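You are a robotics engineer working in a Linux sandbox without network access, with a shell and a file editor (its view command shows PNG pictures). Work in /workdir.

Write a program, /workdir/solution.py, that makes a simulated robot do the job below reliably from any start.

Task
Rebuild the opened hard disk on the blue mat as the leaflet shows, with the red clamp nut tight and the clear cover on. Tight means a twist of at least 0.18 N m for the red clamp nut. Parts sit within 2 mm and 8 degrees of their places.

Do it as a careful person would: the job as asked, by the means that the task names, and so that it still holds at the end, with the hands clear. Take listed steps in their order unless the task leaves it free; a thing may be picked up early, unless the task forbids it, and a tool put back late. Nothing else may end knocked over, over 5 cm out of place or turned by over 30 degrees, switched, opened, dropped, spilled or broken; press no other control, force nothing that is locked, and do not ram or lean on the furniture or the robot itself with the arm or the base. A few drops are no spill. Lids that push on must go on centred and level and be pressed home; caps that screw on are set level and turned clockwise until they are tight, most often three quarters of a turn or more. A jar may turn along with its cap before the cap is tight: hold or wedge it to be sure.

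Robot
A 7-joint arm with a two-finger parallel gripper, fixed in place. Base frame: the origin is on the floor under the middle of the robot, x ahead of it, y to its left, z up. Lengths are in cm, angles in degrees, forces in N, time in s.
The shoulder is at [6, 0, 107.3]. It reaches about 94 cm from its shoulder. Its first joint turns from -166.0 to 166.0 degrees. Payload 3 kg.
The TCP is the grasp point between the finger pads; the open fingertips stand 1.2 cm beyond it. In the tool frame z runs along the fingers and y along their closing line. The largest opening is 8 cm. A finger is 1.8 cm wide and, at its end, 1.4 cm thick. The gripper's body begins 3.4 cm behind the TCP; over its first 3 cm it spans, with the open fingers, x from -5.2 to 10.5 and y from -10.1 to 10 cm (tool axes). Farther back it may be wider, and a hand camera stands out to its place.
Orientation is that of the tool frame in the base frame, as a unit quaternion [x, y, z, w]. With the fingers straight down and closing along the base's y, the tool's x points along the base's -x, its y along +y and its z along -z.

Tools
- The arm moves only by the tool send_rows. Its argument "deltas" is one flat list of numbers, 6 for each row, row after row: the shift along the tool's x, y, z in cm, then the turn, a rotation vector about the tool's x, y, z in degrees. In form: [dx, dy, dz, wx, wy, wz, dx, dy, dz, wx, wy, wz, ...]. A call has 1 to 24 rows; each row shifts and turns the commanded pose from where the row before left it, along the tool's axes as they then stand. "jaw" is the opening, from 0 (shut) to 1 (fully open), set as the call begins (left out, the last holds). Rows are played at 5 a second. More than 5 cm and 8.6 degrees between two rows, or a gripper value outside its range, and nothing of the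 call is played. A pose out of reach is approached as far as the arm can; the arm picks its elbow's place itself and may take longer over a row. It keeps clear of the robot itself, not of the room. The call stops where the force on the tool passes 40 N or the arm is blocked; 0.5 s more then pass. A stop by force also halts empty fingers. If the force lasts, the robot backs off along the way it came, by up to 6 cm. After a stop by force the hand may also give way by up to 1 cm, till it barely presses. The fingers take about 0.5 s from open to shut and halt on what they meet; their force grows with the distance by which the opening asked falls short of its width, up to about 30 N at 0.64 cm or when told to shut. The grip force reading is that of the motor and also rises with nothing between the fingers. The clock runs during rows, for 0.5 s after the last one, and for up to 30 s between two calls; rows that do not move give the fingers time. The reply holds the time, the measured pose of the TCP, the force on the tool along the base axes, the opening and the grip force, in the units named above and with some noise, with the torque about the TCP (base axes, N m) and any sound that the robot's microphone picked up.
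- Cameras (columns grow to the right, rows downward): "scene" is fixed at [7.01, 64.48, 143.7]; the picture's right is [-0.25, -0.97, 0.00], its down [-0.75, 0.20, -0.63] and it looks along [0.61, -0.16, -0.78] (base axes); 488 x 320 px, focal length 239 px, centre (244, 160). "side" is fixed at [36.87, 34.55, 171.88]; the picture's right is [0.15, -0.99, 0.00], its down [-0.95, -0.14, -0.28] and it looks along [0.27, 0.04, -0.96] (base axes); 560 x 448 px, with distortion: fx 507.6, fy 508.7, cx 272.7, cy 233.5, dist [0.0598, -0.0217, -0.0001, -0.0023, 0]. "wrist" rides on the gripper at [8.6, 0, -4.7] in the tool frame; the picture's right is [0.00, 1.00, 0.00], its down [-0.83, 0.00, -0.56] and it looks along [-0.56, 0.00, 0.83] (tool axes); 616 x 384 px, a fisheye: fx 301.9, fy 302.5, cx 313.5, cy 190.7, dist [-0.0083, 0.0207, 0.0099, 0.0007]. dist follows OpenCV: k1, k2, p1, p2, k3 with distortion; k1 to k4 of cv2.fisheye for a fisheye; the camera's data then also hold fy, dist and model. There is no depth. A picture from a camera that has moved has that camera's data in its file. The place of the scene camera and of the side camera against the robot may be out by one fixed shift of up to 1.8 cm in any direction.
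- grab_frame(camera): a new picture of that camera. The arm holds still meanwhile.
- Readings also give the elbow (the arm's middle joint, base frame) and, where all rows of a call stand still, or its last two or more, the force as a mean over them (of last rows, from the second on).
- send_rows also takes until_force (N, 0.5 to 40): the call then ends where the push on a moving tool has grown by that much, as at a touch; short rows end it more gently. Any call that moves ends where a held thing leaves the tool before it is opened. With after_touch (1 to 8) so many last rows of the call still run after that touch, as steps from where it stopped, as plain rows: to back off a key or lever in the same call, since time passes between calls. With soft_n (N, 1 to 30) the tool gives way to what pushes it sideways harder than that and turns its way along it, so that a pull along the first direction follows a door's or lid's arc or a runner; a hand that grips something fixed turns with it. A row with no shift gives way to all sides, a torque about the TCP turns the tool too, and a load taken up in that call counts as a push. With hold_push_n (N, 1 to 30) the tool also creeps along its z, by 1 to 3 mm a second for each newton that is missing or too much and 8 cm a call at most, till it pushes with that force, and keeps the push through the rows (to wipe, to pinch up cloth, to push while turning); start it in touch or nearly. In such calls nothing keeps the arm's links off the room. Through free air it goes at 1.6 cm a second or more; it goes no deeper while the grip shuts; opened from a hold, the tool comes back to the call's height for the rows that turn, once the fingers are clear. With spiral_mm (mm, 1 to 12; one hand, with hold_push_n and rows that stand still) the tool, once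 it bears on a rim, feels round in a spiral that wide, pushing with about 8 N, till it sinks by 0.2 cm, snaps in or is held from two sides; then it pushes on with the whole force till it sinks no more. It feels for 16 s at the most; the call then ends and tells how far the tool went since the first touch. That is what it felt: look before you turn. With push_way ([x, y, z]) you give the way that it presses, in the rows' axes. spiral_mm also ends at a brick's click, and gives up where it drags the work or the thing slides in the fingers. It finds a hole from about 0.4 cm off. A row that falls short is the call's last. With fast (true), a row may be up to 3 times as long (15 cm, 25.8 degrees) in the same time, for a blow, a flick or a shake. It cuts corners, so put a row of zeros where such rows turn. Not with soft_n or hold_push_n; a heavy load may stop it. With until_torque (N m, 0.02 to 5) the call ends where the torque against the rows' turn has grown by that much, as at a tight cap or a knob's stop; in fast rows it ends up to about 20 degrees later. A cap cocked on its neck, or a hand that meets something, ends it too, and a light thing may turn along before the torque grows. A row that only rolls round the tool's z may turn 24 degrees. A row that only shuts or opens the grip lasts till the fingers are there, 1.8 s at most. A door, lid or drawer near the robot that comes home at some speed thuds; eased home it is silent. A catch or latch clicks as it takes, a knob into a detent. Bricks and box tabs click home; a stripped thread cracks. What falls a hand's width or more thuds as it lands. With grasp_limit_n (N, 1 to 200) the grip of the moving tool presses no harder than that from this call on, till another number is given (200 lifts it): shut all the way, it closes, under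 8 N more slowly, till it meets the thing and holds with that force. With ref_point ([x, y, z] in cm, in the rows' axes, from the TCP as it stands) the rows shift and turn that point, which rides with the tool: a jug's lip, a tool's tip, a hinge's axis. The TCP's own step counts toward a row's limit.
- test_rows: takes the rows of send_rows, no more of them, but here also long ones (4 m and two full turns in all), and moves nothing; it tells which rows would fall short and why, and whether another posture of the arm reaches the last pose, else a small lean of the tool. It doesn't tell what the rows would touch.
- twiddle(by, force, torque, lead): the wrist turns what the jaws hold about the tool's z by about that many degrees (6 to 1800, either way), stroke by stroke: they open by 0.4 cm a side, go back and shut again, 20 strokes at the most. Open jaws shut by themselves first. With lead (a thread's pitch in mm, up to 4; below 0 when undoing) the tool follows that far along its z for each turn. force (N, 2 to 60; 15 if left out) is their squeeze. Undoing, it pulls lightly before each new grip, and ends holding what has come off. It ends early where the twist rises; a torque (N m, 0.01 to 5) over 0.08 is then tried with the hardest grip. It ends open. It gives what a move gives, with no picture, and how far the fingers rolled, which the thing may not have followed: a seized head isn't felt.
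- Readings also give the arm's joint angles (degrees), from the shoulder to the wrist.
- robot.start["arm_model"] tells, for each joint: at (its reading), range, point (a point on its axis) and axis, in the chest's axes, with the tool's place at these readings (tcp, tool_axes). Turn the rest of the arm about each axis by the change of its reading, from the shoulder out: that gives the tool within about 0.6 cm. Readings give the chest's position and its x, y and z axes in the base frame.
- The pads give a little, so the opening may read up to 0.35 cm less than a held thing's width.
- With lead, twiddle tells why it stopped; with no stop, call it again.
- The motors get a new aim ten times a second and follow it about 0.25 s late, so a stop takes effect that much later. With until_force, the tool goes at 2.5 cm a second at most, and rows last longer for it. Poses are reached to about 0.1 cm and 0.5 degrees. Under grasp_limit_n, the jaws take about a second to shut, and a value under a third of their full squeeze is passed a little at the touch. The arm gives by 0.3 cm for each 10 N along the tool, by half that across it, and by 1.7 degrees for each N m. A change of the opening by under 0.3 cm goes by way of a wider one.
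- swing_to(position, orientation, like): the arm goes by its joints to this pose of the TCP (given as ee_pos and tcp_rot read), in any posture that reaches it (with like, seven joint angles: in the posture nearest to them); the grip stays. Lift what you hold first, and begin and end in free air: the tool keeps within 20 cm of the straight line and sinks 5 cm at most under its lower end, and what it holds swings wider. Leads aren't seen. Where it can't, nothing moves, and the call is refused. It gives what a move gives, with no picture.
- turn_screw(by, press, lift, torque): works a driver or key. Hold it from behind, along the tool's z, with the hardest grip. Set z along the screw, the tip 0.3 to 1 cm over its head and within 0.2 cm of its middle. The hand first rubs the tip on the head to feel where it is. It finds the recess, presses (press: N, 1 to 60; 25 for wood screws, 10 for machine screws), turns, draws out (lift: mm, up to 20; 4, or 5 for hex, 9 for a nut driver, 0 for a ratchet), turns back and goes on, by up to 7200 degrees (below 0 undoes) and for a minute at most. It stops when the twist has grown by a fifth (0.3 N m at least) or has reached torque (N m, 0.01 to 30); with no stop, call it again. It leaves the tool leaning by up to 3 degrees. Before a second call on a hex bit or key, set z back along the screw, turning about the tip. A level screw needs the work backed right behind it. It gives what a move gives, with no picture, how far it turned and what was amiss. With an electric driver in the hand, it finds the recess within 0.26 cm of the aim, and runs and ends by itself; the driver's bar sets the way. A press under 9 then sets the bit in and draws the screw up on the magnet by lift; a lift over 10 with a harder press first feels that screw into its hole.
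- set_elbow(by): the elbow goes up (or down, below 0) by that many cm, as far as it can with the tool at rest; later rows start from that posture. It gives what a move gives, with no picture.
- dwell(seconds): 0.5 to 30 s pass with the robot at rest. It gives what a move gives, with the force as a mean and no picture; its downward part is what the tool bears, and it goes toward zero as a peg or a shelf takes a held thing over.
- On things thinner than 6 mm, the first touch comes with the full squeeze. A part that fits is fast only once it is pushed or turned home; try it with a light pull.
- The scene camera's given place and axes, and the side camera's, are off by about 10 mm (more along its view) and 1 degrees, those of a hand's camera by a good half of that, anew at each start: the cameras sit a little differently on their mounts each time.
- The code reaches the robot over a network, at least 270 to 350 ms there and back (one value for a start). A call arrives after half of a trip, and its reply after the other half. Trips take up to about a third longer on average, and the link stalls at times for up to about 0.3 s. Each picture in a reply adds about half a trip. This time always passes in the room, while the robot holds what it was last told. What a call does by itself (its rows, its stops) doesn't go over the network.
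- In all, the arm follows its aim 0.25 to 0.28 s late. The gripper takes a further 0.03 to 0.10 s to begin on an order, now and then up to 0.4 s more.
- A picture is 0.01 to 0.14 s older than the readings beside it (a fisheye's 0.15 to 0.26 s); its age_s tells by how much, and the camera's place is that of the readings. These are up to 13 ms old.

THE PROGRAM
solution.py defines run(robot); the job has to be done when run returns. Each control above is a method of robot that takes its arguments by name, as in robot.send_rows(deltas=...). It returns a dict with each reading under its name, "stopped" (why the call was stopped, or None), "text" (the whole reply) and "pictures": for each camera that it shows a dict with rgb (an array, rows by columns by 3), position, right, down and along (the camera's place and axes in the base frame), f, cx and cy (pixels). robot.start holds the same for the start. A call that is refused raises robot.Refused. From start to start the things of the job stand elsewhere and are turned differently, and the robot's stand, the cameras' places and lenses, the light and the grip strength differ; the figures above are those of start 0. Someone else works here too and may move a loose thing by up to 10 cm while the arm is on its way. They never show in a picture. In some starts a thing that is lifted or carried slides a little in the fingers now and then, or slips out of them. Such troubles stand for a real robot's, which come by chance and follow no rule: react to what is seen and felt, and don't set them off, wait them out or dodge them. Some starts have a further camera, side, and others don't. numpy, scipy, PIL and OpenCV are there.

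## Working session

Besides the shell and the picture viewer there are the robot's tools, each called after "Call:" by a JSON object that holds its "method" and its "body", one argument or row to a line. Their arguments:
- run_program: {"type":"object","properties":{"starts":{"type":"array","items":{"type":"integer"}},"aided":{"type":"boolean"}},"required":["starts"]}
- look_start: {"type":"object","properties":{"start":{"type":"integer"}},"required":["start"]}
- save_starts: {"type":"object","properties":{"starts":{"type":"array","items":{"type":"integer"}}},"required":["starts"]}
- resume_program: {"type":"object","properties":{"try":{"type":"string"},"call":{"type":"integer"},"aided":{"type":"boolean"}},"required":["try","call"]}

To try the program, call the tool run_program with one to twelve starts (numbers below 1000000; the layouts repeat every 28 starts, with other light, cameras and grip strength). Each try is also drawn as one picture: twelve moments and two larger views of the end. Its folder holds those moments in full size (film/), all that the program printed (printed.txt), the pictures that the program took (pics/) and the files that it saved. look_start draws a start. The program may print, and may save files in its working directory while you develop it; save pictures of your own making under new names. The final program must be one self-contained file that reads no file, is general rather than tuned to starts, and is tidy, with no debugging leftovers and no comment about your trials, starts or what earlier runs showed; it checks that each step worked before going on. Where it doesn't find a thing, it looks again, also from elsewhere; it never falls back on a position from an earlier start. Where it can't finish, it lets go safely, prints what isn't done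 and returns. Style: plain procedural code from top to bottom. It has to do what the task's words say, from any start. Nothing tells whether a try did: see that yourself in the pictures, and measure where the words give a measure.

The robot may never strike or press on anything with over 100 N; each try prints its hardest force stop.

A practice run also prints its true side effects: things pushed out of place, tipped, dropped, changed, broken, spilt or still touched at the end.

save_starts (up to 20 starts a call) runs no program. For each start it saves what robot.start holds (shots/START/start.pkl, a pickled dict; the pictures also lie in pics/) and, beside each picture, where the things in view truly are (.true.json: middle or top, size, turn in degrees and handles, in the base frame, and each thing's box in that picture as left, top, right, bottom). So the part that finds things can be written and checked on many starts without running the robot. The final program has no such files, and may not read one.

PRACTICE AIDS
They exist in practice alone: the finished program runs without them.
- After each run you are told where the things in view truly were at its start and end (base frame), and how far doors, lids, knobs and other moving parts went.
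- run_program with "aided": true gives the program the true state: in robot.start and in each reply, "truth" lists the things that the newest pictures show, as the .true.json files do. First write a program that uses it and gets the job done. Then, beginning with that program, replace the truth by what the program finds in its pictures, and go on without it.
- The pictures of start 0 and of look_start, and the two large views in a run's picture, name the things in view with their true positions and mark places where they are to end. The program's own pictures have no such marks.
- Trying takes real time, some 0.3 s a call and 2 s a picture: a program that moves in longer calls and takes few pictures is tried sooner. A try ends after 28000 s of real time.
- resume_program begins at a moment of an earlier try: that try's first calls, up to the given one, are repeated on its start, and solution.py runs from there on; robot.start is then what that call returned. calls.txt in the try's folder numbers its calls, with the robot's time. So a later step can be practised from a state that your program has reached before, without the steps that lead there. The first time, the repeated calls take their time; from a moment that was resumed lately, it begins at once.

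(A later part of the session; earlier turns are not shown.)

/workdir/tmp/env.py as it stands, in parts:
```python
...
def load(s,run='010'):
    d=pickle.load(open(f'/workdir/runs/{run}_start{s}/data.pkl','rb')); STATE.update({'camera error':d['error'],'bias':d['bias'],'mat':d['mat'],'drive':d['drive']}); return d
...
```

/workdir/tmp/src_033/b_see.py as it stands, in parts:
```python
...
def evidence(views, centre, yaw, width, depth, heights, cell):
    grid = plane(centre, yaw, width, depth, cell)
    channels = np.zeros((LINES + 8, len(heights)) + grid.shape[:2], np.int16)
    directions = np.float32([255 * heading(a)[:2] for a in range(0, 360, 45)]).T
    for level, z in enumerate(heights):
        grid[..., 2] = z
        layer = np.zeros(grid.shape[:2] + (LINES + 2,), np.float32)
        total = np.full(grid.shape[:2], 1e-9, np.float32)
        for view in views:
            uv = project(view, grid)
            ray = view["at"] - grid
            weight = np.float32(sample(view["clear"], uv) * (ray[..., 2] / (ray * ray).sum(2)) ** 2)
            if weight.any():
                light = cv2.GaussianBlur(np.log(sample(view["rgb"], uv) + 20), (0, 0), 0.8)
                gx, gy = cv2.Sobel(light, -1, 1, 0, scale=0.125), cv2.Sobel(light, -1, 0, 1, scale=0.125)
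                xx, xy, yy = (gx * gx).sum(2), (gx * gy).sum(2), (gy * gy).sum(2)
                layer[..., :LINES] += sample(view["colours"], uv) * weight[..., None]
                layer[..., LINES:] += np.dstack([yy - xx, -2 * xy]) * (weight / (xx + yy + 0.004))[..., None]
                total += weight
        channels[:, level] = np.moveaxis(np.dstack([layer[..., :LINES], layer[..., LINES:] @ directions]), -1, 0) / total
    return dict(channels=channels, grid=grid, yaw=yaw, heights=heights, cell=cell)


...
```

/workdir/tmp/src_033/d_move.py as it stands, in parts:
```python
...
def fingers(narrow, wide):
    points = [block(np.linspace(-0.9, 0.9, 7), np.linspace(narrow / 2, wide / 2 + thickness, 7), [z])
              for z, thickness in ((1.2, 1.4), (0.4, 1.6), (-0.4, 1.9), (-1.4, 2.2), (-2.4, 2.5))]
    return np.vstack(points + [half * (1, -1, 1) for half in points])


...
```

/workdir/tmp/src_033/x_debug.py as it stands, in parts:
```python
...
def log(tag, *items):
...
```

```bash
cd /workdir; for d in runs/0[123]*; do [ -f $d/log.txt ] && echo "$d lost $(grep -c ': lost' $d/log.txt) dropped $(grep -c 'DROPPED row' $d/log.txt) left $(grep -c 'left the' $d/log.txt) slid $(awk '/carried still/ {for(i=1;i<=NF;i++) if($i=="still") {if ($(i+3)>$(i+1)+0.12) n++}} END{print n+0}' $d/log.txt)"; done | awk '{printf "%s %s/%s/%s/%s; ", substr($1,6), $3,$5,$7,$9} END{print ""}' | fold -w 220; grep -h "left the" runs/03*/log.txt | cut -c1-220 | head -20
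```

```text
011_start84 0/0/0/0; 011_start85 0/0/0/0; 011_start86 0/0/0/0; 011_start90 0/0/0/0; 012_start86 0/0/0/0; 013_start90 0/0/0/0; 014_start90 0/0/0/0; 016_start107 0/0/0/1; 016_start113 0/0/0/0; 016_start114 0/0/0/1; 016_sta
rt97 0/0/0/0; 017_start105 0/0/0/0; 017_start115 1/0/1/0; 017_start116 1/0/1/0; 017_start118 0/0/0/0; 017_start125 1/0/1/4; 017_start93 1/0/1/2; 017_start98 0/0/0/0; 018_start145 0/0/0/0; 018_start147 0/0/1/1; 018_start1
48 0/0/0/0; 018_start150 0/0/0/0; 019_start173 0/0/0/0; 019_start175 0/0/0/0; 019_start176 2/0/4/0; 019_start178 0/0/0/1; 019_start179 0/0/0/0; 019_start180 1/0/1/1; 019_start183 0/0/0/0; 019_start184 0/0/1/0; 025_start1
85 6/6/0/1; 025_start186 3/3/0/0; 025_start187 6/6/0/0; 025_start188 5/5/0/1; 025_start190 6/6/0/0; 025_start192 7/6/1/0; 025_start193 4/4/0/0; 025_start195 6/6/0/0; 030_start227 0/0/0/0; 030_start237 0/0/0/0; 030_start2
38 0/0/0/0; 030_start242 0/0/0/0; 030_start245 0/0/0/0; 030_start247 0/0/0/0; 030_start249 0/0/0/0; 030_start250 0/0/0/0; 031_start225 6/6/0/1; 031_start228 6/6/0/0; 031_start230 6/6/0/0; 031_start233 5/4/1/0; 031_start2
34 6/6/0/0; 031_start239 6/6/0/0; 031_start244 6/6/0/1; 031_start251 5/5/0/0; 034_start252 0/0/0/0; 034_start254 0/0/0/0; 034_start257 0/0/0/0; 034_start259 0/0/0/0; 034_start260 0/0/0/0; 034_start263 0/0/0/0; 034_start2
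68 0/0/0/0; 034_start271 0/0/0/0; 
   #62 send_rows stopped in row 10: the held thing left the tool at [39.91, 56.52, 79.98] F [-0.3, 0.4, 0.8] gap 0.01 
```

```bash
cd /workdir; cp -r src tmp/src_034; python3 - <<'E'
import pickle,glob,numpy as np
s=set()
for f in sorted(glob.glob('shots/*/start.pkl')):
    d=pickle.load(open(f,'rb')); m=d['arm_model']
    j=m['joints'] if isinstance(m,dict) and 'joints' in m else m
    s.add((tuple(np.round(d['chest position'],0)),str(np.round(d['chest axes'],2).tolist()),tuple(sorted(d['pictures']))))
print(s); print(m)
E
python3 -m pyflakes --version; python3 -m pycodestyle --version; python3 --version
```

```text
{((np.float64(0.0), np.float64(-0.0), np.float64(107.0)), '[[1.0, 0.0, 0.0], [0.0, 1.0, 0.0], [0.0, 0.0, 1.0]]', ('scene', 'side', 'wrist')), ((np.float64(-0.0), np.float64(-0.0), np.float64(107.0)), '[[1.0, -0.0, 0.0], [0.0, 1.0, 0.0], [0.0, 0.0, 1.0]]', ('scene', 'side', 'wrist'))}
{'at': [60.24, -29.6, 0.91, 155.55, 0.56, 54.04, 60.73], 'range': [[-164.0, 164.0], [-99.0, 99.0], [-164.0, 164.0], [6.0, 174.0], [-164.0, 164.0], [-33.0, 179.0], [-209.0, 119.0]], 'point': [[6.0, 0.0, 0.0], [6.0, 0.0, 0.0], [-1.75, -13.55, 27.48], [1.7, -7.26, 31.55], [19.21, 24.12, 15.68], [19.21, 24.12, 15.68], [23.51, 31.79, 4.98]], 'axis': [[0.0, 0.0, 1.0], [-0.8681, 0.4963, 0.0], [-0.2451, -0.4288, 0.8695], [-0.8749, 0.4843, -0.0079], [0.396, 0.706, -0.5872], [-0.8721, 0.4893, 0.0], [0.0, 0.0002, -1.0]], 'slides': [False, False, False, False, False, False, False], 'tcp': [23.51, 31.79, -5.02], 'tool_axes': [[-1.0, 0.0005, 0.0], [0.0005, 1.0, 0.0002], [0.0, 0.0002, -1.0]]}
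Python 3.13.15
python3.13: No module named pyflakes
python3.13: No module named pycodestyle
```

```bash
cd /workdir; cat > src/a_core.py <<'E'
"""Rebuild the opened hard disk on the blue mat in the order that its leaflet shows.

The wrist camera surveys the mat and is calibrated on the drive. Every part is found by fitting its outline to
several pictures, carried to its seat and looked at again. A part that is not on its seat is searched for, turned
upright or moved to a free spot if need be, and fitted again.

Lengths are in cm, angles in degrees. A pose is a position p and a rotation matrix R in the base frame.
    view:  a wrist picture with the camera's pose and lens
    model: the edges, colour zones, solid lumps and grips of one kind of part, in the part's own frame
    thing: a model at a pose, with the marks that its fit to the pictures earned
    seat:  a thing at its place in the drive, with the depth over which it has to slide straight down
    grip:  the tool's pose in the part's frame, with the width between the fingers
    way:   a pose at which to take or leave a part, with the jaw's opening and the height left for it to fall
    plan:  a grip, a way to pick the part up and a way to place it
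"""
from itertools import product

import cv2
import numpy as np
from scipy.ndimage import binary_fill_holes
from scipy.optimize import least_squares
from scipy.spatial.transform import Rotation

SHOULDER = np.array([6.0, 0.0, 107.3])
UPPER_ARM, FOREARM = 32.7, 39.3
MOUNT = np.array([8.58, 0.0, -4.75])  # the wrist camera in the tool frame
BENCH_HEIGHT = 75.2  # a rough value for the first look; the drive then gives the true one
UP = np.array([0.0, 0.0, 1.0])

# What is known so far: the latest reply, the tool's measured pose (p, R) and commanded pose (aim), the camera's
# calibration, the mat, its boards, the drive, the loose and the fitted parts, and the tool poses that failed.
STATE = {}


# ---------- Geometry and the arm's reach ----------

def unit(v):
    return v / (np.linalg.norm(v, axis=-1, keepdims=True) + 1e-12)


def wrap(angle, period=360.0):
    return (angle + period / 2) % period - period / 2


def heading(angle):
    return np.array([np.cos(np.radians(angle)), np.sin(np.radians(angle)), 0.0])


def bearing(v):
    return np.degrees(np.arctan2(v[1], v[0]))


def turned(vector):
    return Rotation.from_rotvec(vector, degrees=True).as_matrix()


def tilt_of(R):
    return np.degrees(np.arccos(np.clip(R[2, 2], -1, 1)))


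def leans(angles, directions):
    """No turn, and a lean by each angle in so many directions."""
    return [np.eye(3)] + [turned(angle * heading(a)) for angle in angles for a in np.arange(directions) * 360 / directions]


def levelled(R):
    """The nearest orientation that has one of its axes vertical."""
    index = np.abs(R[2]).argmax()
    axis = R[:, index] * np.sign(R[2, index])
    return turned(unit(np.cross(axis, UP)) * np.degrees(np.arccos(min(axis[2], 1)))) @ R


def plane(centre, yaw, width, depth, cell):
    """A level grid of points."""
    u, v = np.meshgrid(np.arange(-width / 2, width / 2 + 1e-6, cell), np.arange(-depth / 2, depth / 2 + 1e-6, cell))
    return np.asarray(centre) + u[..., None] * heading(yaw) + v[..., None] * heading(yaw + 90)


def attitude(yaw, lean=(0.0, 0.0)):
    """The tool's orientation with the fingers down, turned by yaw, and their tips leaning along a level vector."""
    return turned([lean[1], -lean[0], 0.0]) @ turned(yaw * UP) @ np.diag([-1.0, 1.0, -1.0])


def yaw_and_lean(p, R):
    """The inverse of attitude, with the yaw counted from the middle of the last joint's range."""
    lean = unit(R[:2, 2]) * tilt_of(-R)
    yaw = bearing(-(turned([-lean[1], lean[0], 0.0]) @ R)[:, 0])
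    middle = bearing(p - SHOULDER) + 45
    return middle + wrap(yaw - middle), lean


def wrist_offset(p, R):
    """The way from the shoulder to the wrist."""
    out = p - SHOULDER
    return out - 20.7 * R[:, 2] - 8.8 * unit(out - R[:, 2] * (out @ R[:, 2]))


def reachable(p, R, longest=70.4):
    """Whether the arm's length and the range of its wrist allow this pose with the elbow up."""
    yaw, lean = yaw_and_lean(p, R)
    wrist, outward = wrist_offset(p, R), lean @ unit((p - SHOULDER)[:2])
    span = np.linalg.norm(wrist)
    if not 24 < span < longest or abs(yaw - bearing(p - SHOULDER) - 45) > 150:
        return False
    forearm_dip = np.arccos((FOREARM ** 2 + span ** 2 - UPPER_ARM ** 2) / (2 * FOREARM * span)) - np.arcsin(wrist[2] / span)
    return np.linalg.norm(lean) - 62 < outward < 104 - np.degrees(forearm_dip)


# ---------- Pictures ----------

BLUE, DARK, PALE, GREY, AMBER, RED, LINES = range(7)  # channels: six colours, then lines by their direction
MAT_COLOUR = np.float32([70, 102, 145])


def picture(raw):
    axes = Rotation.from_matrix(np.array([raw["right"], raw["down"], raw["along"]]).T).as_matrix()
    dist = raw.get("dist")
    return dict(rgb=raw["rgb"], at=np.array(raw["position"], float), axes=axes,
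                f=np.array([raw["f"], raw.get("fy", raw["f"])]), centre=np.array([raw["cx"], raw["cy"]]),
                dist=np.zeros(4) if dist is None else np.array(dist), fisheye=raw.get("model") == "fisheye")


def project(pic, points):
    """The pixels that show these points."""
    local = (points - pic["at"]) @ pic["axes"]
    x, y, z = local[..., 0], local[..., 1], local[..., 2]
    r = np.sqrt(x * x + y * y) + 1e-9
    k = pic["dist"]
    if pic["fisheye"]:
        t = np.arctan2(r, z)
        t2 = t * t
        scale = t * (1 + t2 * (k[0] + t2 * (k[1] + t2 * (k[2] + t2 * k[3])))) / r
    else:
        z = np.maximum(z, 1e-3)
        t2 = np.minimum((r / z) ** 2, 2)
        scale = (1 + t2 * (k[0] + t2 * k[1])) / z
    return local[..., :2] * scale[..., None] * pic["f"] + pic["centre"]


def sample(image, uv, method=cv2.INTER_LINEAR):
    if not uv.size:
        return np.zeros(uv.shape[:-1] + image.shape[2:], image.dtype)
    values = cv2.remap(image, uv.reshape(len(uv), -1, 2).astype(np.float32), None, method)
    return values.reshape(uv.shape[:-1] + image.shape[2:])


def is_blue(rgb):
    level = np.log(rgb + 8.0)
    return (level[..., 2] - level[..., 0] > 0.35) & (level[..., 2] - level[..., 1] > 0.12) & (rgb[..., 2] > 40)


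def above(value, limit, width):
    """A soft comparison, from 0 to 1."""
    return np.clip((value - limit) / width + 0.5, 0, 1)


def colour_maps(rgb):
    """How well each pixel matches each of the six colours."""
    r, g, b = np.moveaxis(np.log(rgb + 10), -1, 0)
    neutral = above(0.3, np.abs(r - b - 0.05), 0.2) * above(0.25, np.abs(r - g), 0.15)
    light = (r + g) / 2
    return np.dstack([above(b - r, 0.35, 0.2) * above(b - g, 0.15, 0.1),
                      above(0.45, np.abs(r - b), 0.2) * above(4.55, light, 0.3),
                      neutral * above(light, 4.75, 0.4),
                      neutral,
                      above(g - b, 0.22, 0.2) * above(r - b, 0.33, 0.2) * above(0.85, r - g, 0.2) * above(r - g, -0.1, 0.1),
                      above(0.25, g - b, 0.2) * above(r - g, 0.5, 0.3)])


def mounted(view, error):
    """The view with its camera shifted and turned from the given place by the error of its mount."""
    at, axes = view["given"]
    return dict(view, at=at + axes @ error[:3], axes=axes @ turned(error[3:]), error=error)


def develop(raw, p, R, gap):
    """Make a view of a wrist picture: balance its colours on the mat and mask the fingers."""
    view = picture(raw)
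    view = mounted(dict(view, given=(view["at"], view["axes"]), tool=(p, R)), STATE["camera error"])
    rgb = raw["rgb"].astype(np.float32)
    blue = is_blue(rgb)
    if blue.sum() > 4000:
        STATE["gain"] = MAT_COLOUR / np.median(rgb[blue], 0)
    view["rgb"] = rgb * STATE["gain"]
    view["clear"] = np.zeros(blue.shape, np.float32)
    view["clear"][4:-4, 4:-4] = rgb.max(2)[4:-4, 4:-4] > 0
    for side in (1, -1):
        corners = np.array([(x, side * (gap / 2 + y), z) for x in (-1.0, 1.0) for y, z in
                            ((0, 1.3), (1.6, 1.3), (2.4, -1), (2.4, -4), (0, -4))])
        cv2.fillConvexPoly(view["clear"], cv2.convexHull(project(view, p + corners @ R.T).astype(np.int32)), 0)
    view["colours"] = np.uint8(255 * colour_maps(cv2.GaussianBlur(view["rgb"], (0, 0), 0.6)))
    return view
E
cat > src/b_models.py <<'E'


# ---------- Building blocks of the models ----------
# An edge is six vectors: a point, the way along it, the normals of its two faces (the second is zero for a marking
# on one face), the way outward, and how the colour changes on going outward.
# A zone is a point, the normal there and a colour.
# A lump is a box or a post: its middle, its three half sizes, the radius of its corners and its yaw.

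BRIGHTER, DARKER, COLDER, ANY = (0.6, 0.6, 0.6), (-0.6, -0.6, -0.6), (-1, 0, 1), (0, 0, 0)
UPRIGHT, OVERTURNED, ON_SIDE, ON_END = np.eye(3), turned([180, 0, 0]), turned([90, 0, 0]), turned([0, 90, 0])


def circle(radius, x=0.0, y=0.0):
    count = 24 if radius < 2 else 48
    return np.array([(x, y) + radius * heading(a)[:2] for a in np.arange(count) * 360 / count])


def rectangle(length, width, x=0.0, y=0.0):
    return np.array([(1, -1), (1, 1), (-1, 1), (-1, -1)]) * (length / 2, width / 2) + (x, y)


def rounded(length, width, bevel):
    corners = np.vstack([rectangle(length, width - 1.2 * bevel), rectangle(length - 1.2 * bevel, width)])
    return corners[[0, 1, 5, 6, 2, 3, 7, 4]]


def border(corners, spacing, closed=True):
    """Points on the sides of a polygon, each with the way along and the way outward."""
    for a, b in list(zip(corners, np.roll(corners, -1, 0)))[:len(corners) - (not closed)]:
        count = max(1, int(np.linalg.norm(b - a) / spacing))
        along = np.r_[unit(b - a), 0]
        for t in (np.arange(count) + 0.5) / count:
            yield np.r_[a + (0.05 + 0.9 * t) * (b - a), 0], along, np.cross(along, UP)


def face(corners, z, outside, spacing=0.25, facing=1, closed=True):
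    """The edges of a flat outline that shows from above (facing 1) or from below (facing -1)."""
    return [(p + z * UP, along, facing * UP, 0 * UP, out, outside) for p, along, out in border(corners, spacing, closed)]


def solid(corners, foot, top, outside, spacing=0.25):
    """The edges of an upright prism."""
    edges = [(p + z * UP, along, cap, out, cap + out, outside)
             for z, cap in ((top, UP), (foot, -UP)) for p, along, out in border(corners, spacing)]
    sides = [out for _, _, out in border(corners, np.inf)]
    for i, corner in enumerate(corners):
        for z in np.arange(foot + 0.2, top - 0.15, spacing):
            edges.append((np.r_[corner, z], UP, sides[i], sides[i - 1], sides[i] + sides[i - 1], outside))
    return edges


def swung(edges, R, shift=(0, 0, 0)):
    return [(R @ edge[0] + shift, *(R @ v for v in edge[1:5]), edge[5]) for edge in edges]


def long_sides(foot, top):
    """The edges of a yoke's plate that show from its two long sides."""
    rims = face(rectangle(4.6, top - foot), 1.0, ANY, 0.4)
    return [edge for R in (ON_SIDE, ON_SIDE.T) for edge in swung(rims, R, (0, 0, (foot + top) / 2))]


def flanks(corners, foot, top):
    """The upper and lower edges of a prism that show from its left and from its right."""
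    return [(p + z * UP, along, (0, 0.6 * np.sign(out[1]), 0), 0 * UP, cap, ANY)
            for z, cap in ((top, UP), (foot, -UP)) for p, along, out in border(corners, 0.25) if abs(out[1]) > 0.4]


def patch(corners, z, colour, spacing=0.5, facing=1):
    """Zones on a level face."""
    return [np.r_[p + z * UP, facing * UP, colour] for p, _, _ in border(corners, spacing)]


def walls(corners, levels, colour, spacing=0.4):
    """Zones on upright faces."""
    return [np.r_[p + z * UP, out, colour] for p, _, out in border(corners, spacing) for z in levels]


def lump(length, width, foot, top, x=0.0, y=0.0, yaw=0.0):
    return np.array([x, y, (foot + top) / 2, length / 2, width / 2, (top - foot) / 2, 0, yaw])


def post(radius, foot, top, x=0.0, y=0.0):
    return np.array([x, y, (foot + top) / 2, radius, radius, (top - foot) / 2, radius, 0])


def across(axis, width, height, depths=(0.6, 0.4, 0.2, 0.0), aside=0.0, along=0.0):
    """A kind of grip: its point, its closing line, its width and how far the fingertips may go past the point."""
    return height * UP + aside * heading(axis - 90) + along * heading(axis), heading(axis), width, depths


def endwise(height, depths=(0.4, 0.1), aside=0.0):
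    """A kind of grip from top to bottom, for a part that lies on its side."""
    return np.array([0, aside, height / 2]), UP, height, depths


def shape(name, edges, zones, lumps, **facts):
    """A model. The facts of a part are:

    count:   how many there are
    period:  the turn about its z after which it looks the same (0 if it is round)
    rests:   the orientations in which it may lie after a fall
    twins:   the turns after which it looks much the same
    doubt:   the quality of fit below which it counts as not seen
    tumbles: the angles by which to tip it over when it is upside down
    grips:   the kinds of grip that can fit it, and spare, those that can only move it
    """
    hull = np.array([np.r_[corner + (x, y), z + side * height]
                     for x, y, z, a, b, height, radius, _ in lumps for side in (1, -1)
                     for corner in (circle(radius)[::2] if radius else rectangle(2 * a, 2 * b))])
    return dict(name=name, edges=np.array(edges, float), zones=np.array(zones, float), lumps=np.array(lumps), hull=hull,
                radius=np.linalg.norm(hull[:, :2], axis=1).max(), height=hull[:, 2].max(), **facts)


# ---------- The drive and its parts ----------

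HUB, PIVOT, YOKES = (-2.81, 0.2), (2.605, -1.4), (4.47, -0.41)
RAMP_POCKET, FILTER_POCKET = (-1.595, -3.64), (4.21, 3.31)
SPINDLE_TOP = 3.45
ROLLS = [turned([0, pitch, 0]) @ turned([roll, 0, 0]) for pitch in (0, 18, -18) for roll in np.arange(0, 360, 22.5)]
SLOPES = leans([12, 25, 40, 60, 90], 16)
HALF_TURNS = [UPRIGHT, OVERTURNED, turned([0, 180, 0]), turned([0, 0, 180])]
SIGNS = [(1, 1), (1, -1), (-1, 1), (-1, -1)]

DRIVE = shape(
    "drive",
    [edge for edge in solid(rectangle(18.57, 13.35), 0.0, 0.77, COLDER, 0.6) if edge[2][2] > 0]
    + solid(rectangle(14.7, 10.2), 0.8, 1.68, BRIGHTER, 0.6)
    + face(rectangle(1.58, 0.89, 0.8, 3.81), 1.23, COLDER)
    + face(circle(1.55, *HUB), 1.53, DARKER),
    patch(rectangle(17.4, 11.9), 0.77, GREY, 2.5) + patch(rectangle(11, 6), 1.1, DARK, 2)
    + patch(rectangle(1, 0.4, 0.8, 3.81), 1.23, AMBER, 0.3) + patch(rectangle(0.8, 0.8, *HUB), 3.43, PALE, 0.3),
    [lump(18.6, 13.4, 0, 0.8), lump(14.7, 10.2, 0, 1.1), post(0.97, 0, SPINDLE_TOP, *HUB), post(1.55, 0, 1.5, *HUB),
     post(0.25, 0, 3.0, *PIVOT), post(0.19, 0, 2.85, 3.575, 1.27), post(0.19, 0, 2.85, 5.365, -2.09),
     lump(1.8, 1.4, 0, 1.4, *RAMP_POCKET, 28), lump(3.1, 1.9, 0, 1.4, *FILTER_POCKET), lump(1.6, 0.9, 0, 1.2, 0.8, 3.81)]
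    + [lump(14.7, 0.2, 0, 1.7, 0, 5 * side) for side in (1, -1)] + [lump(0.2, 10.2, 0, 1.7, 7.25 * side) for side in (1, -1)]
    + [post(0.33, 0, 2.4, 6.73 * u, 4.46 * v) for u, v in SIGNS] + [lump(1, 2, 0, 1.6, 7.9 * u, 3 * v) for u, v in SIGNS])

SLOT = np.array([(-1.45, 0.38), (-1.15, 0.18), (-0.35, 0.18), (-0.35, -0.18), (-1.15, -0.18), (-1.45, -0.38)])
RAMP = shape(
    "orange ramp",
    [edge for edge in solid(rectangle(1.4, 1.0), 0, 1.5, COLDER, 0.15) if edge[0][0] < 0.69 or edge[0][2] < 1.5]
    + face(np.array([(0.19, -0.35), (0.19, 0.35)]), 1.5, DARKER, 0.06, closed=False)
    + swung(face(SLOT, 0.7, DARKER, 0.15, closed=False), ON_END),
    patch(rectangle(0.5, 0.6, -0.3), 1.5, AMBER, 0.2) + patch(rectangle(1.0, 0.6), 0, AMBER, 0.3, -1)
    + walls(rectangle(1.4, 1.0), (0.3, 0.7, 1.1), AMBER, 0.3),
    [lump(1.4, 1.0, 0, 1.5)],
    count=1, period=360, rests=[UPRIGHT, ON_SIDE], twins=HALF_TURNS[1:] + [ON_END @ turn for turn in HALF_TURNS],
    doubt=0.5, tumbles=(70, 64), grips=[across(90, 1.0, 1.15)],
    spare=[across(90, 1.0, 0.75, (0.3,)), across(0, 1.4, 0.75, (0.3,)), endwise(1.5)]
    + [across(90, 1.0, height, (0.05,), x) for height in (0.4, 1.1) for x in (0.35, -0.35)]
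    + [across(0, 1.4, height, (0.05,), x) for height in (0.4, 0.9) for x in (0.15, -0.15)])

PLATTER = shape(
    "platter",
    face(circle(3.25), 0.13, ANY) + face(circle(1.0), 0.13, ANY),
    patch(circle(2.3), 0.13, GREY),
    [post(3.25, 0, 0.13)],
    count=3, period=0, rests=SLOPES, twins=[], doubt=0.44, tumbles=(60, 45),
    grips=[across(0, 6.5, 0.065, (0.3, 0.15, 0.0))], spare=[across(90, 6.5, 0.065, (0.2, 0.0))])

SPACER = shape(
    "spacer ring",
    solid(circle(1.45), 0, 0.4, COLDER) + face(circle(1.0)[::-1], 0.4, COLDER),
    patch(circle(1.22), 0.4, AMBER) + walls(circle(1.45), [0.2], AMBER),
    [post(1.45, 0, 0.4)],
    count=2, period=0, rests=SLOPES, twins=[], doubt=0.28, tumbles=(60, 45),
    grips=[across(0, 2.9, 0.2, (0.3, 0.15))], spare=[across(angle, 2.9, 0.2, (0.2, 0.03)) for angle in (0, 90)])

NUT = shape(
    "red clamp nut",
    solid(circle(1.5), 0, 0.75, COLDER) + face(circle(0.99)[::-1], 0.75, COLDER),
    patch(circle(1.22), 0.75, RED) + walls(circle(1.5), [0.4], RED),
    [post(1.5, 0, 0.75)],
    count=1, period=0, rests=SLOPES, twins=[], doubt=0.36, tumbles=(60, 45),
    grips=[across(0, 3.0, 0.4, (0.4, 0.28))], spare=[across(angle, 3.0, 0.4, (0.2, 0.03)) for angle in (0, 90)])

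SILVER_YOKE = shape(
    "silver yoke",
    face(rectangle(4.6, 2.0), 0.25, ANY) + face(rectangle(4.6, 2.0), 0, ANY, facing=-1) + long_sides(0, 0.25)
    + [edge for x in (1.9, -1.9) for edge in
       face(circle(0.39, x), 1.0, ANY)[::2] + face(circle(0.22, x)[::-1], 1.0, DARKER)[::3]
       + face(circle(0.22, x)[::-1], 0, DARKER, facing=-1)[::3]],
    patch(rectangle(4.2, 1.7), 0.25, PALE) + patch(rectangle(2, 0.6), 0.4, GREY, 0.22)
    + patch(rectangle(3.0, 1.4), 0, GREY, facing=-1) + walls(rectangle(4.6, 2.0), [0.12], PALE),
    [lump(4.6, 2.0, 0, 0.45), post(0.39, 0, 1.0, 1.9), post(0.39, 0, 1.0, -1.9)],
    count=1, period=180, rests=ROLLS, twins=[OVERTURNED], doubt=0.44, tumbles=(110, 104),
    grips=[across(0, 4.6, 0.15, (0.25, 0.1, 0.0))],
    spare=[across(90, 2.0, 0.12, (0.3, 0.1, 0.0), x) for x in (0, 1.0, 1.9)]
    + [across(0, 4.6, 0.12, (0.1, 0.0), 0.6), endwise(0.45, aside=0.3)])

BLUE_YOKE = shape(
    "blue yoke",
    face(rectangle(4.6, 2.0), 0.55, ANY) + face(rectangle(4.6, 2.0), 0.3, ANY, facing=-1) + long_sides(0.3, 0.55)
    + [edge for x in (1.9, -1.9) for z, facing in ((0.55, 1), (0.3, -1))
       for edge in face(circle(0.25, x)[::-1], z, DARKER, facing=facing)[::3]],
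    patch(rectangle(4.2, 1.6), 0.55, BLUE) + patch(rectangle(2, 0.6), 0.55, BLUE)
    + patch(rectangle(4.2, 1.8), 0.3, BLUE, facing=-1) + patch(rectangle(1.6, 0.5), 0, GREY, facing=-1)
    + walls(rectangle(4.6, 2.0), [0.42], BLUE),
    [lump(4.6, 2.0, 0.3, 0.55), lump(2.4, 1.0, 0, 0.3)],
    count=1, period=180, rests=ROLLS, twins=[OVERTURNED], doubt=0.36, tumbles=(110, 104),
    grips=[across(0, 4.6, 0.4, (0.35, 0.2))],
    spare=[across(90, 2.0, 0.42, (0.3, 0.1, -0.07), x) for x in (0, 1.0, 1.9)]
    + [across(0, 4.6, 0.42, (0.1, -0.07), 0.6), endwise(0.55, aside=0.3)])

ARM = np.array([(-0.7, 0.55), (-3.1, 0.22), (-4.4, 0.06), (-4.4, -0.06), (-3.1, -0.22), (-0.7, -0.55)])
COIL = np.array([(0.9, -0.5), (2.84, -1.14), (2.84, 1.14), (0.9, 0.5)])
HEAD = shape(
    "head stack",
    [edge for hub, arm, coil, facing in ((1.4, 1.25, 0.45, 1), (0, 0.1, 0.3, -1)) for edge in
     face(np.roll(circle(0.77), 9, 0)[:19], hub, ANY, facing=facing, closed=False)
     + face(circle(0.28)[::-1], hub, DARKER, facing=facing)[::2]
     + face(ARM, arm, ANY, facing=facing, closed=False) + face(COIL, coil, ANY, facing=facing, closed=False)]
    + flanks(circle(0.77), 0, 1.4) + flanks(ARM, 0.1, 1.25) + flanks(COIL, 0.3, 0.45)
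    + [((x, y * side, z), UP, (0, 0.6 * side, 0), 0 * UP, (-1, 0, 0), ANY)
       for x, y in ((-4.45, 0), (0, 0.77)) for z in np.arange(0.2, 1.2, 0.15) for side in (1, -1)],
    [zone for z, low, facing in ((1.35, 0.45, 1), (0.05, 0.3, -1)) for zone in
     patch(circle(0.52)[::3], z, PALE, facing=facing) + patch(rectangle(2, 0.2, -1.8), z, PALE, facing=facing)
     + patch(rectangle(0.1, 0.1), z, DARK, facing=facing) + patch(rectangle(0.8, 0.4, 1.9), low, DARK, 0.3, facing)]
    + walls(circle(0.77), (0.4, 1.0), GREY) + walls(ARM[1:5], (0.7,), GREY, 1.0) + walls(COIL, (0.38,), DARK),
    [post(0.77, 0, 1.4), lump(2.0, 0.9, 0.1, 1.25, -1.5), lump(2.0, 0.4, 0.1, 1.25, -3.5),
     lump(1.0, 1.5, 0.3, 0.45, 1.35), lump(1.0, 2.28, 0.3, 0.45, 2.34)],
    count=1, period=360, twins=[OVERTURNED], doubt=0.36, tumbles=(112, 106),
    rests=[slope @ side for slope in leans([20], 6) for side in (UPRIGHT, OVERTURNED)]
    + [turned([0, -10, 0]) @ side for side in (ON_SIDE, ON_SIDE.T)],
    grips=[across(90, 1.55, 1.0, (0.45, 0.25))],
    spare=[across(angle, 1.55, height, (0.3, 0.05)) for angle in (90, 72, 108) for height in (0.9, 0.4)]
    + [across(0, 7.35, 0.38, (0.3, 0.05), along=-0.83), endwise(1.4)])

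FILTER = shape(
    "white filter",
    solid(rounded(2.6, 1.4, 0.25), 0, 1.58, (-1, -0.5, 0), 0.2) + face(rounded(1.98, 0.89, 0.2), 1.58, BRIGHTER, 0.2),
    patch(rectangle(2.3, 1.12), 1.58, PALE, 0.3) + patch(rectangle(1.4, 0.3), 1.58, GREY)
    + patch(rectangle(2, 0.8), 0, PALE, 0.3, -1) + walls(rectangle(2.6, 1.4), (0.4, 0.8, 1.2), PALE),
    [lump(2.6, 1.4, 0, 1.6)],
    count=1, period=180, rests=[UPRIGHT, ON_SIDE, ON_END], twins=[OVERTURNED, ON_SIDE, ON_SIDE.T],
    doubt=0.36, tumbles=(70, 64), grips=[across(0, 2.6, 1.2), across(90, 1.4, 1.2)],
    spare=[across(0, 2.6, 0.8, (0.3,)), endwise(1.6), endwise(1.6, (0.05,), 0.3)]
    + [across(90, 1.4, height, (0.3, 0.05), x) for x in (0, 0.8) for height in (0.4, 1.2)]
    + [across(0, 2.6, height, (0.05,), 0.3) for height in (0.4, 1.2)])

COVER = shape(
    "clear cover",
    solid(rectangle(14.7, 10.2), 0, 2.15, COLDER, 0.9) + solid(circle(1.09), 2.8, 4.12, BRIGHTER),
    patch(circle(0.8)[::2], 4.12, DARK) + patch(rectangle(0.3, 0.3), 4.12, DARK) + patch(circle(0.6)[::2], 4.12, GREY),
    [lump(14.7, 10.2, 0, 2.25), post(1.1, 2.2, 4.25)],
    count=1, period=180, rests=leans([7, 14], 4), twins=[], doubt=0.22, tumbles=(),
    grips=[across(angle, 2.2, 3.6, (0.7, 0.45)) for angle in range(0, 180, 15)], spare=[])

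PARTS = [RAMP, PLATTER, SPACER, NUT, SILVER_YOKE, HEAD, BLUE_YOKE, FILTER, COVER]

# The leaflet's steps, in the drive's frame: the part, its spot, the height of its foot, its yaw and the height at
# which its pin or pocket begins. The nut's height is the one at which it meets the thread.
STEPS = [(RAMP, RAMP_POCKET, 1.1, 28, 1.4),
         (PLATTER, HUB, 1.5, 0, SPINDLE_TOP),
         (SPACER, HUB, 1.63, 0, SPINDLE_TOP),
         (PLATTER, HUB, 2.03, 0, SPINDLE_TOP),
         (SPACER, HUB, 2.16, 0, SPINDLE_TOP),
         (PLATTER, HUB, 2.56, 0, SPINDLE_TOP),
         (NUT, HUB, 2.98, 0, SPINDLE_TOP),
         (SILVER_YOKE, YOKES, 1.1, 118, 2.85),
         (HEAD, PIVOT, 1.35, 28, 3.0),
         (BLUE_YOKE, YOKES, 1.88, 118, 2.85),
         (FILTER, FILTER_POCKET, 1.1, 0, 1.4),
         (COVER, (0, 0), 1.66, 0, 2.6)]
E
rm src/c_models.py src/b_see.py
cat > src/c_see.py <<'E'


# ---------- Fitting a model to pictures ----------

def in_sight(points, view):
    """Which points are in the picture and hidden neither by the fingers nor by the spindle."""
    shown = sample(view["clear"], project(view, points)) > 0.9
    if "spindle" in STATE:
        to_top, ray = STATE["spindle"] - points, view["at"] - points
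        nearest = (to_top * ray)[:, :2].sum(1) / (ray * ray)[:, :2].sum(1)
        along = np.clip(nearest, 0, np.maximum(to_top[:, 2], 0) / np.abs(ray[:, 2]))
        shown &= (along == 0) | (np.linalg.norm((to_top - along[:, None] * ray)[:, :2], axis=1) > 0.93)
    return shown


def visible_edges(edges, p, R, view):
    """The edges of the silhouette, and the markings that face the camera."""
    to_camera = unit((view["at"] - p) @ R - edges[:, 0])
    first, second = (edges[:, 2] * to_camera).sum(1), (edges[:, 3] * to_camera).sum(1)
    edges = edges[np.where(edges[:, 3].any(1), (first > 0) != (second > 0), first > 0.4)]
    return edges[in_sight(p + edges[:, 0] @ R.T, view)]


def edge_hits(edges, p, R, view, reach):
    """For each edge the best colour step within reach pixels: its place, the way across, its weight and distance."""
    points = p + edges[:, 0] @ R.T
    uv = project(view, points)
    normal = unit(project(view, points + 0.01 * edges[:, 1] @ R.T) - uv)[:, ::-1] * (1, -1)
    normal *= np.sign(((project(view, points + 0.01 * edges[:, 4] @ R.T) - uv) * normal).sum(1))[:, None]
    steps = np.arange(-round(2 * reach) - 2, round(2 * reach) + 3) / 2
    profile = sample(view["rgb"], uv[:, None] + steps[:, None] * normal[:, None], cv2.INTER_CUBIC)
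    change = profile[:, 2:] - profile[:, :-2]
    strength = np.where(edges[:, 5].any(1)[:, None], (change * edges[:, 5, None]).sum(2), np.linalg.norm(change, axis=2))
    left, middle, right = strength[:, :-2], strength[:, 1:-1], strength[:, 2:]
    steps = steps[2:-2]
    peaks = np.sqrt(np.maximum(middle, 0)) * (middle >= left) * (middle >= right) * np.exp(-0.7 * (steps / reach) ** 2)
    best = np.arange(len(uv)), peaks.argmax(1)
    offset = steps[best[1]] + 0.25 * (left - right)[best] / np.minimum((left - 2 * middle + right)[best], -1e-6)
    weight = np.where(peaks[best] > 0, np.clip((middle[best] - 2) / 10, 0, 1), 0)
    return uv + np.clip(offset, -reach, reach)[:, None] * normal, normal, weight, np.abs(offset)


def upper_zones(model, R):
    return model["zones"][model["zones"][:, 3:6] @ R[2] > 0.55]


def colour_match(model, p, R, views):
    """The share of the model's upper zones that show their colour."""
    zones = upper_zones(model, R)
    points = p + zones[:, :3] @ R.T
    total, count = 0.0, 1e-6
    for view in views:
        shown = in_sight(points, view) & (zones[:, 3:6] @ ((view["at"] - p) @ R) > 0)
        total += sample(view["colours"], project(view, points))[shown, zones[shown, 6].astype(int)].sum()
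        count += shown.sum()
    return total / count / 255


def fit(model, p, R, views, slack, reaches, axes=np.eye(3)):
    """Move a model until its edges meet those of the pictures, in one round for each reach.

    slack is how far it may shift along and turn about the axes; six more numbers free the camera's mount as well.
    The result's support is the share of its edges that were met, its surplus their lead over the missed ones.
    """
    slack = np.array(slack, float)
    x = np.zeros(len(slack))

    def placed(x):
        change = x * slack
        seen = [mounted(view, view["error"] + change[6:]) for view in views] if len(x) > 6 else views
        return p + axes @ change[:3], turned(axes @ change[3:6]) @ R, seen

    def misfit(x, hits, scale):
        p1, R1, seen = placed(x)
        error = np.concatenate([w * ((project(view, p1 + points @ R1.T) - uv) * normal).sum(1)
                                for view, (points, uv, normal, w, _) in zip(seen, hits)])
        return np.r_[np.sign(error) * scale * np.sqrt(np.log1p((error / scale) ** 2)), x]

    for reach in reaches:
        p1, R1, seen = placed(x)
        shown = [visible_edges(model["edges"], p1, R1, view) for view in seen]
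        hits = [(edges[:, 0], *edge_hits(edges, p1, R1, view, reach)) for edges, view in zip(shown, seen)]
        x = least_squares(misfit, x, args=(hits, reach / 3), method="lm", xtol=1e-4, ftol=1e-4).x
    support = np.concatenate([w * (offset < 0.8) for _, _, _, w, offset in hits])
    p1, R1, seen = placed(x)
    return dict(model=model, p=p1, R=R1, change=x * slack, support=support.sum() / (len(support) + 3),
                surplus=(support - 0.4).sum(), colour=colour_match(model, p1, R1, seen))


def quality(thing):
    return thing["support"] * thing["colour"]


def merit(thing):
    return thing["surplus"] * thing["colour"]


# ---------- Searching pictures for a model ----------

def evidence(views, centre, yaw, width, depth, heights, cell):
    """A space of cells with the colours and the directions of lines that the views show at each."""
    grid = plane(centre, yaw, width, depth, cell)
    channels = np.zeros((LINES + 8, len(heights)) + grid.shape[:2], np.int16)
    directions = np.float32([255 * heading(a)[:2] for a in range(0, 360, 45)]).T
    for level, z in enumerate(heights):
        grid[..., 2] = z
        layer = np.zeros(grid.shape[:2] + (LINES + 2,), np.float32)
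        total = np.full(grid.shape[:2], 1e-9, np.float32)
        for view in views:
            uv = project(view, grid)
            ray = view["at"] - grid
            weight = np.float32(sample(view["clear"], uv) * (ray[..., 2] / (ray * ray).sum(2)) ** 2)
            if weight.any():
                light = cv2.GaussianBlur(np.log(sample(view["rgb"], uv) + 20), (0, 0), 0.8)
                gx, gy = cv2.Sobel(light, -1, 1, 0, scale=0.125), cv2.Sobel(light, -1, 0, 1, scale=0.125)
                xx, xy, yy = (gx * gx).sum(2), (gx * gy).sum(2), (gy * gy).sum(2)
                layer[..., :LINES] += sample(view["colours"], uv) * weight[..., None]
                layer[..., LINES:] += np.dstack([yy - xx, -2 * xy]) * (weight / (xx + yy + 0.004))[..., None]
                total += weight
        channels[:, level] = np.moveaxis(np.dstack([layer[..., :LINES], layer[..., LINES:] @ directions]), -1, 0) / total
    return dict(channels=channels, grid=grid, yaw=yaw, heights=heights, cell=cell)


def lowest(model, R):
    return (model["hull"] @ R[2]).min()


def footing(model, R):
    """The way from a part's origin to the point under its middle that is level with its lowest point."""
    return np.r_[R[:2, 2] * model["height"] / 2, lowest(model, R)]


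def cues(model, R):
    """Groups of lines and colours that a model shows from above: their points, their channels and the group's share."""
    edges, zones = model["edges"], upper_zones(model, R)
    edges = edges[((edges[:, 2:4] @ R[2]).max(1) > 0.55) & (np.abs(edges[:, 1] @ R[2]) < 0.7)]
    lines = LINES + np.round(bearing(R @ edges[:, 1].T) / 22.5) % 8
    if min(len(edges), len(zones)) < 4:
        return
    families = 2 * (edges[:, 0, 2] > 2.5) + (np.abs(edges[:, 1, 0]) > 0.7)
    for points, kinds, groups in ((edges[:, 0], lines, families), (zones[:, :3], zones[:, 6], zones[:, 6])):
        for group in set(groups):
            members, share = np.flatnonzero(groups == group), 1 / len(set(groups))
            members = members[np.linspace(0, len(members) - 1, min(len(members), int(60 * share))).astype(int)]
            yield points[members] @ R.T - footing(model, R), kinds[members], share


def mean_of_windows(channels, corners, size):
    """The mean of equal blocks of cells, each given by its channel and its corner."""
    total = np.zeros(size, np.int16)
    for kind, *corner in corners.astype(int).tolist():
        window = channels[kind][tuple(slice(max(i, 0), max(i + n, 0)) for i, n in zip(corner, size))]
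        total[tuple(slice(max(-i, 0), max(-i, 0) + n) for i, n in zip(corner, window.shape))] += window
    return np.maximum(total, 0) / np.float32(255 * len(corners))


def search(model, space, turns, levels, count, trim=0.0):
    """The best few poses of a model, among these turns, with its foot between two levels and trim inside the space."""
    heights, cell = space["heights"], space["cell"]
    pitch, trim = (heights[1] - heights[0], cell, cell), int(trim / cell)
    first, last = np.searchsorted(heights, levels)
    grid = space["grid"][trim:-trim or None, trim:-trim or None, :2]
    size = (last - first,) + grid.shape[:2]
    best, which = np.full(size, -1, np.float32), np.zeros(size, np.int16)
    for index, R in enumerate(turns):
        groups = list(cues(model, turned(-space["yaw"] * UP) @ R))
        score = np.full(size, bool(groups), np.float32)
        for points, kinds, share in groups:
            corners = np.c_[kinds, np.round(points[:, ::-1] / pitch) + (first, trim, trim)]
            score *= mean_of_windows(space["channels"], corners, size) ** share
        which[score > best] = index
        np.maximum(best, score, out=best)
    found = []
    for _ in range(count):
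        z, y, x = np.unravel_index(best.argmax(), size)
        R = turns[which[z, y, x]]
        p = np.r_[grid[y, x], heights[first + z]] - footing(model, R)
        found.append(dict(model=model, p=p, R=R, score=float(best[z, y, x])))
        best[:, np.linalg.norm(grid - grid[y, x], axis=2) < model["radius"]] = -1
    return found
E
```

```text
(no output)
```

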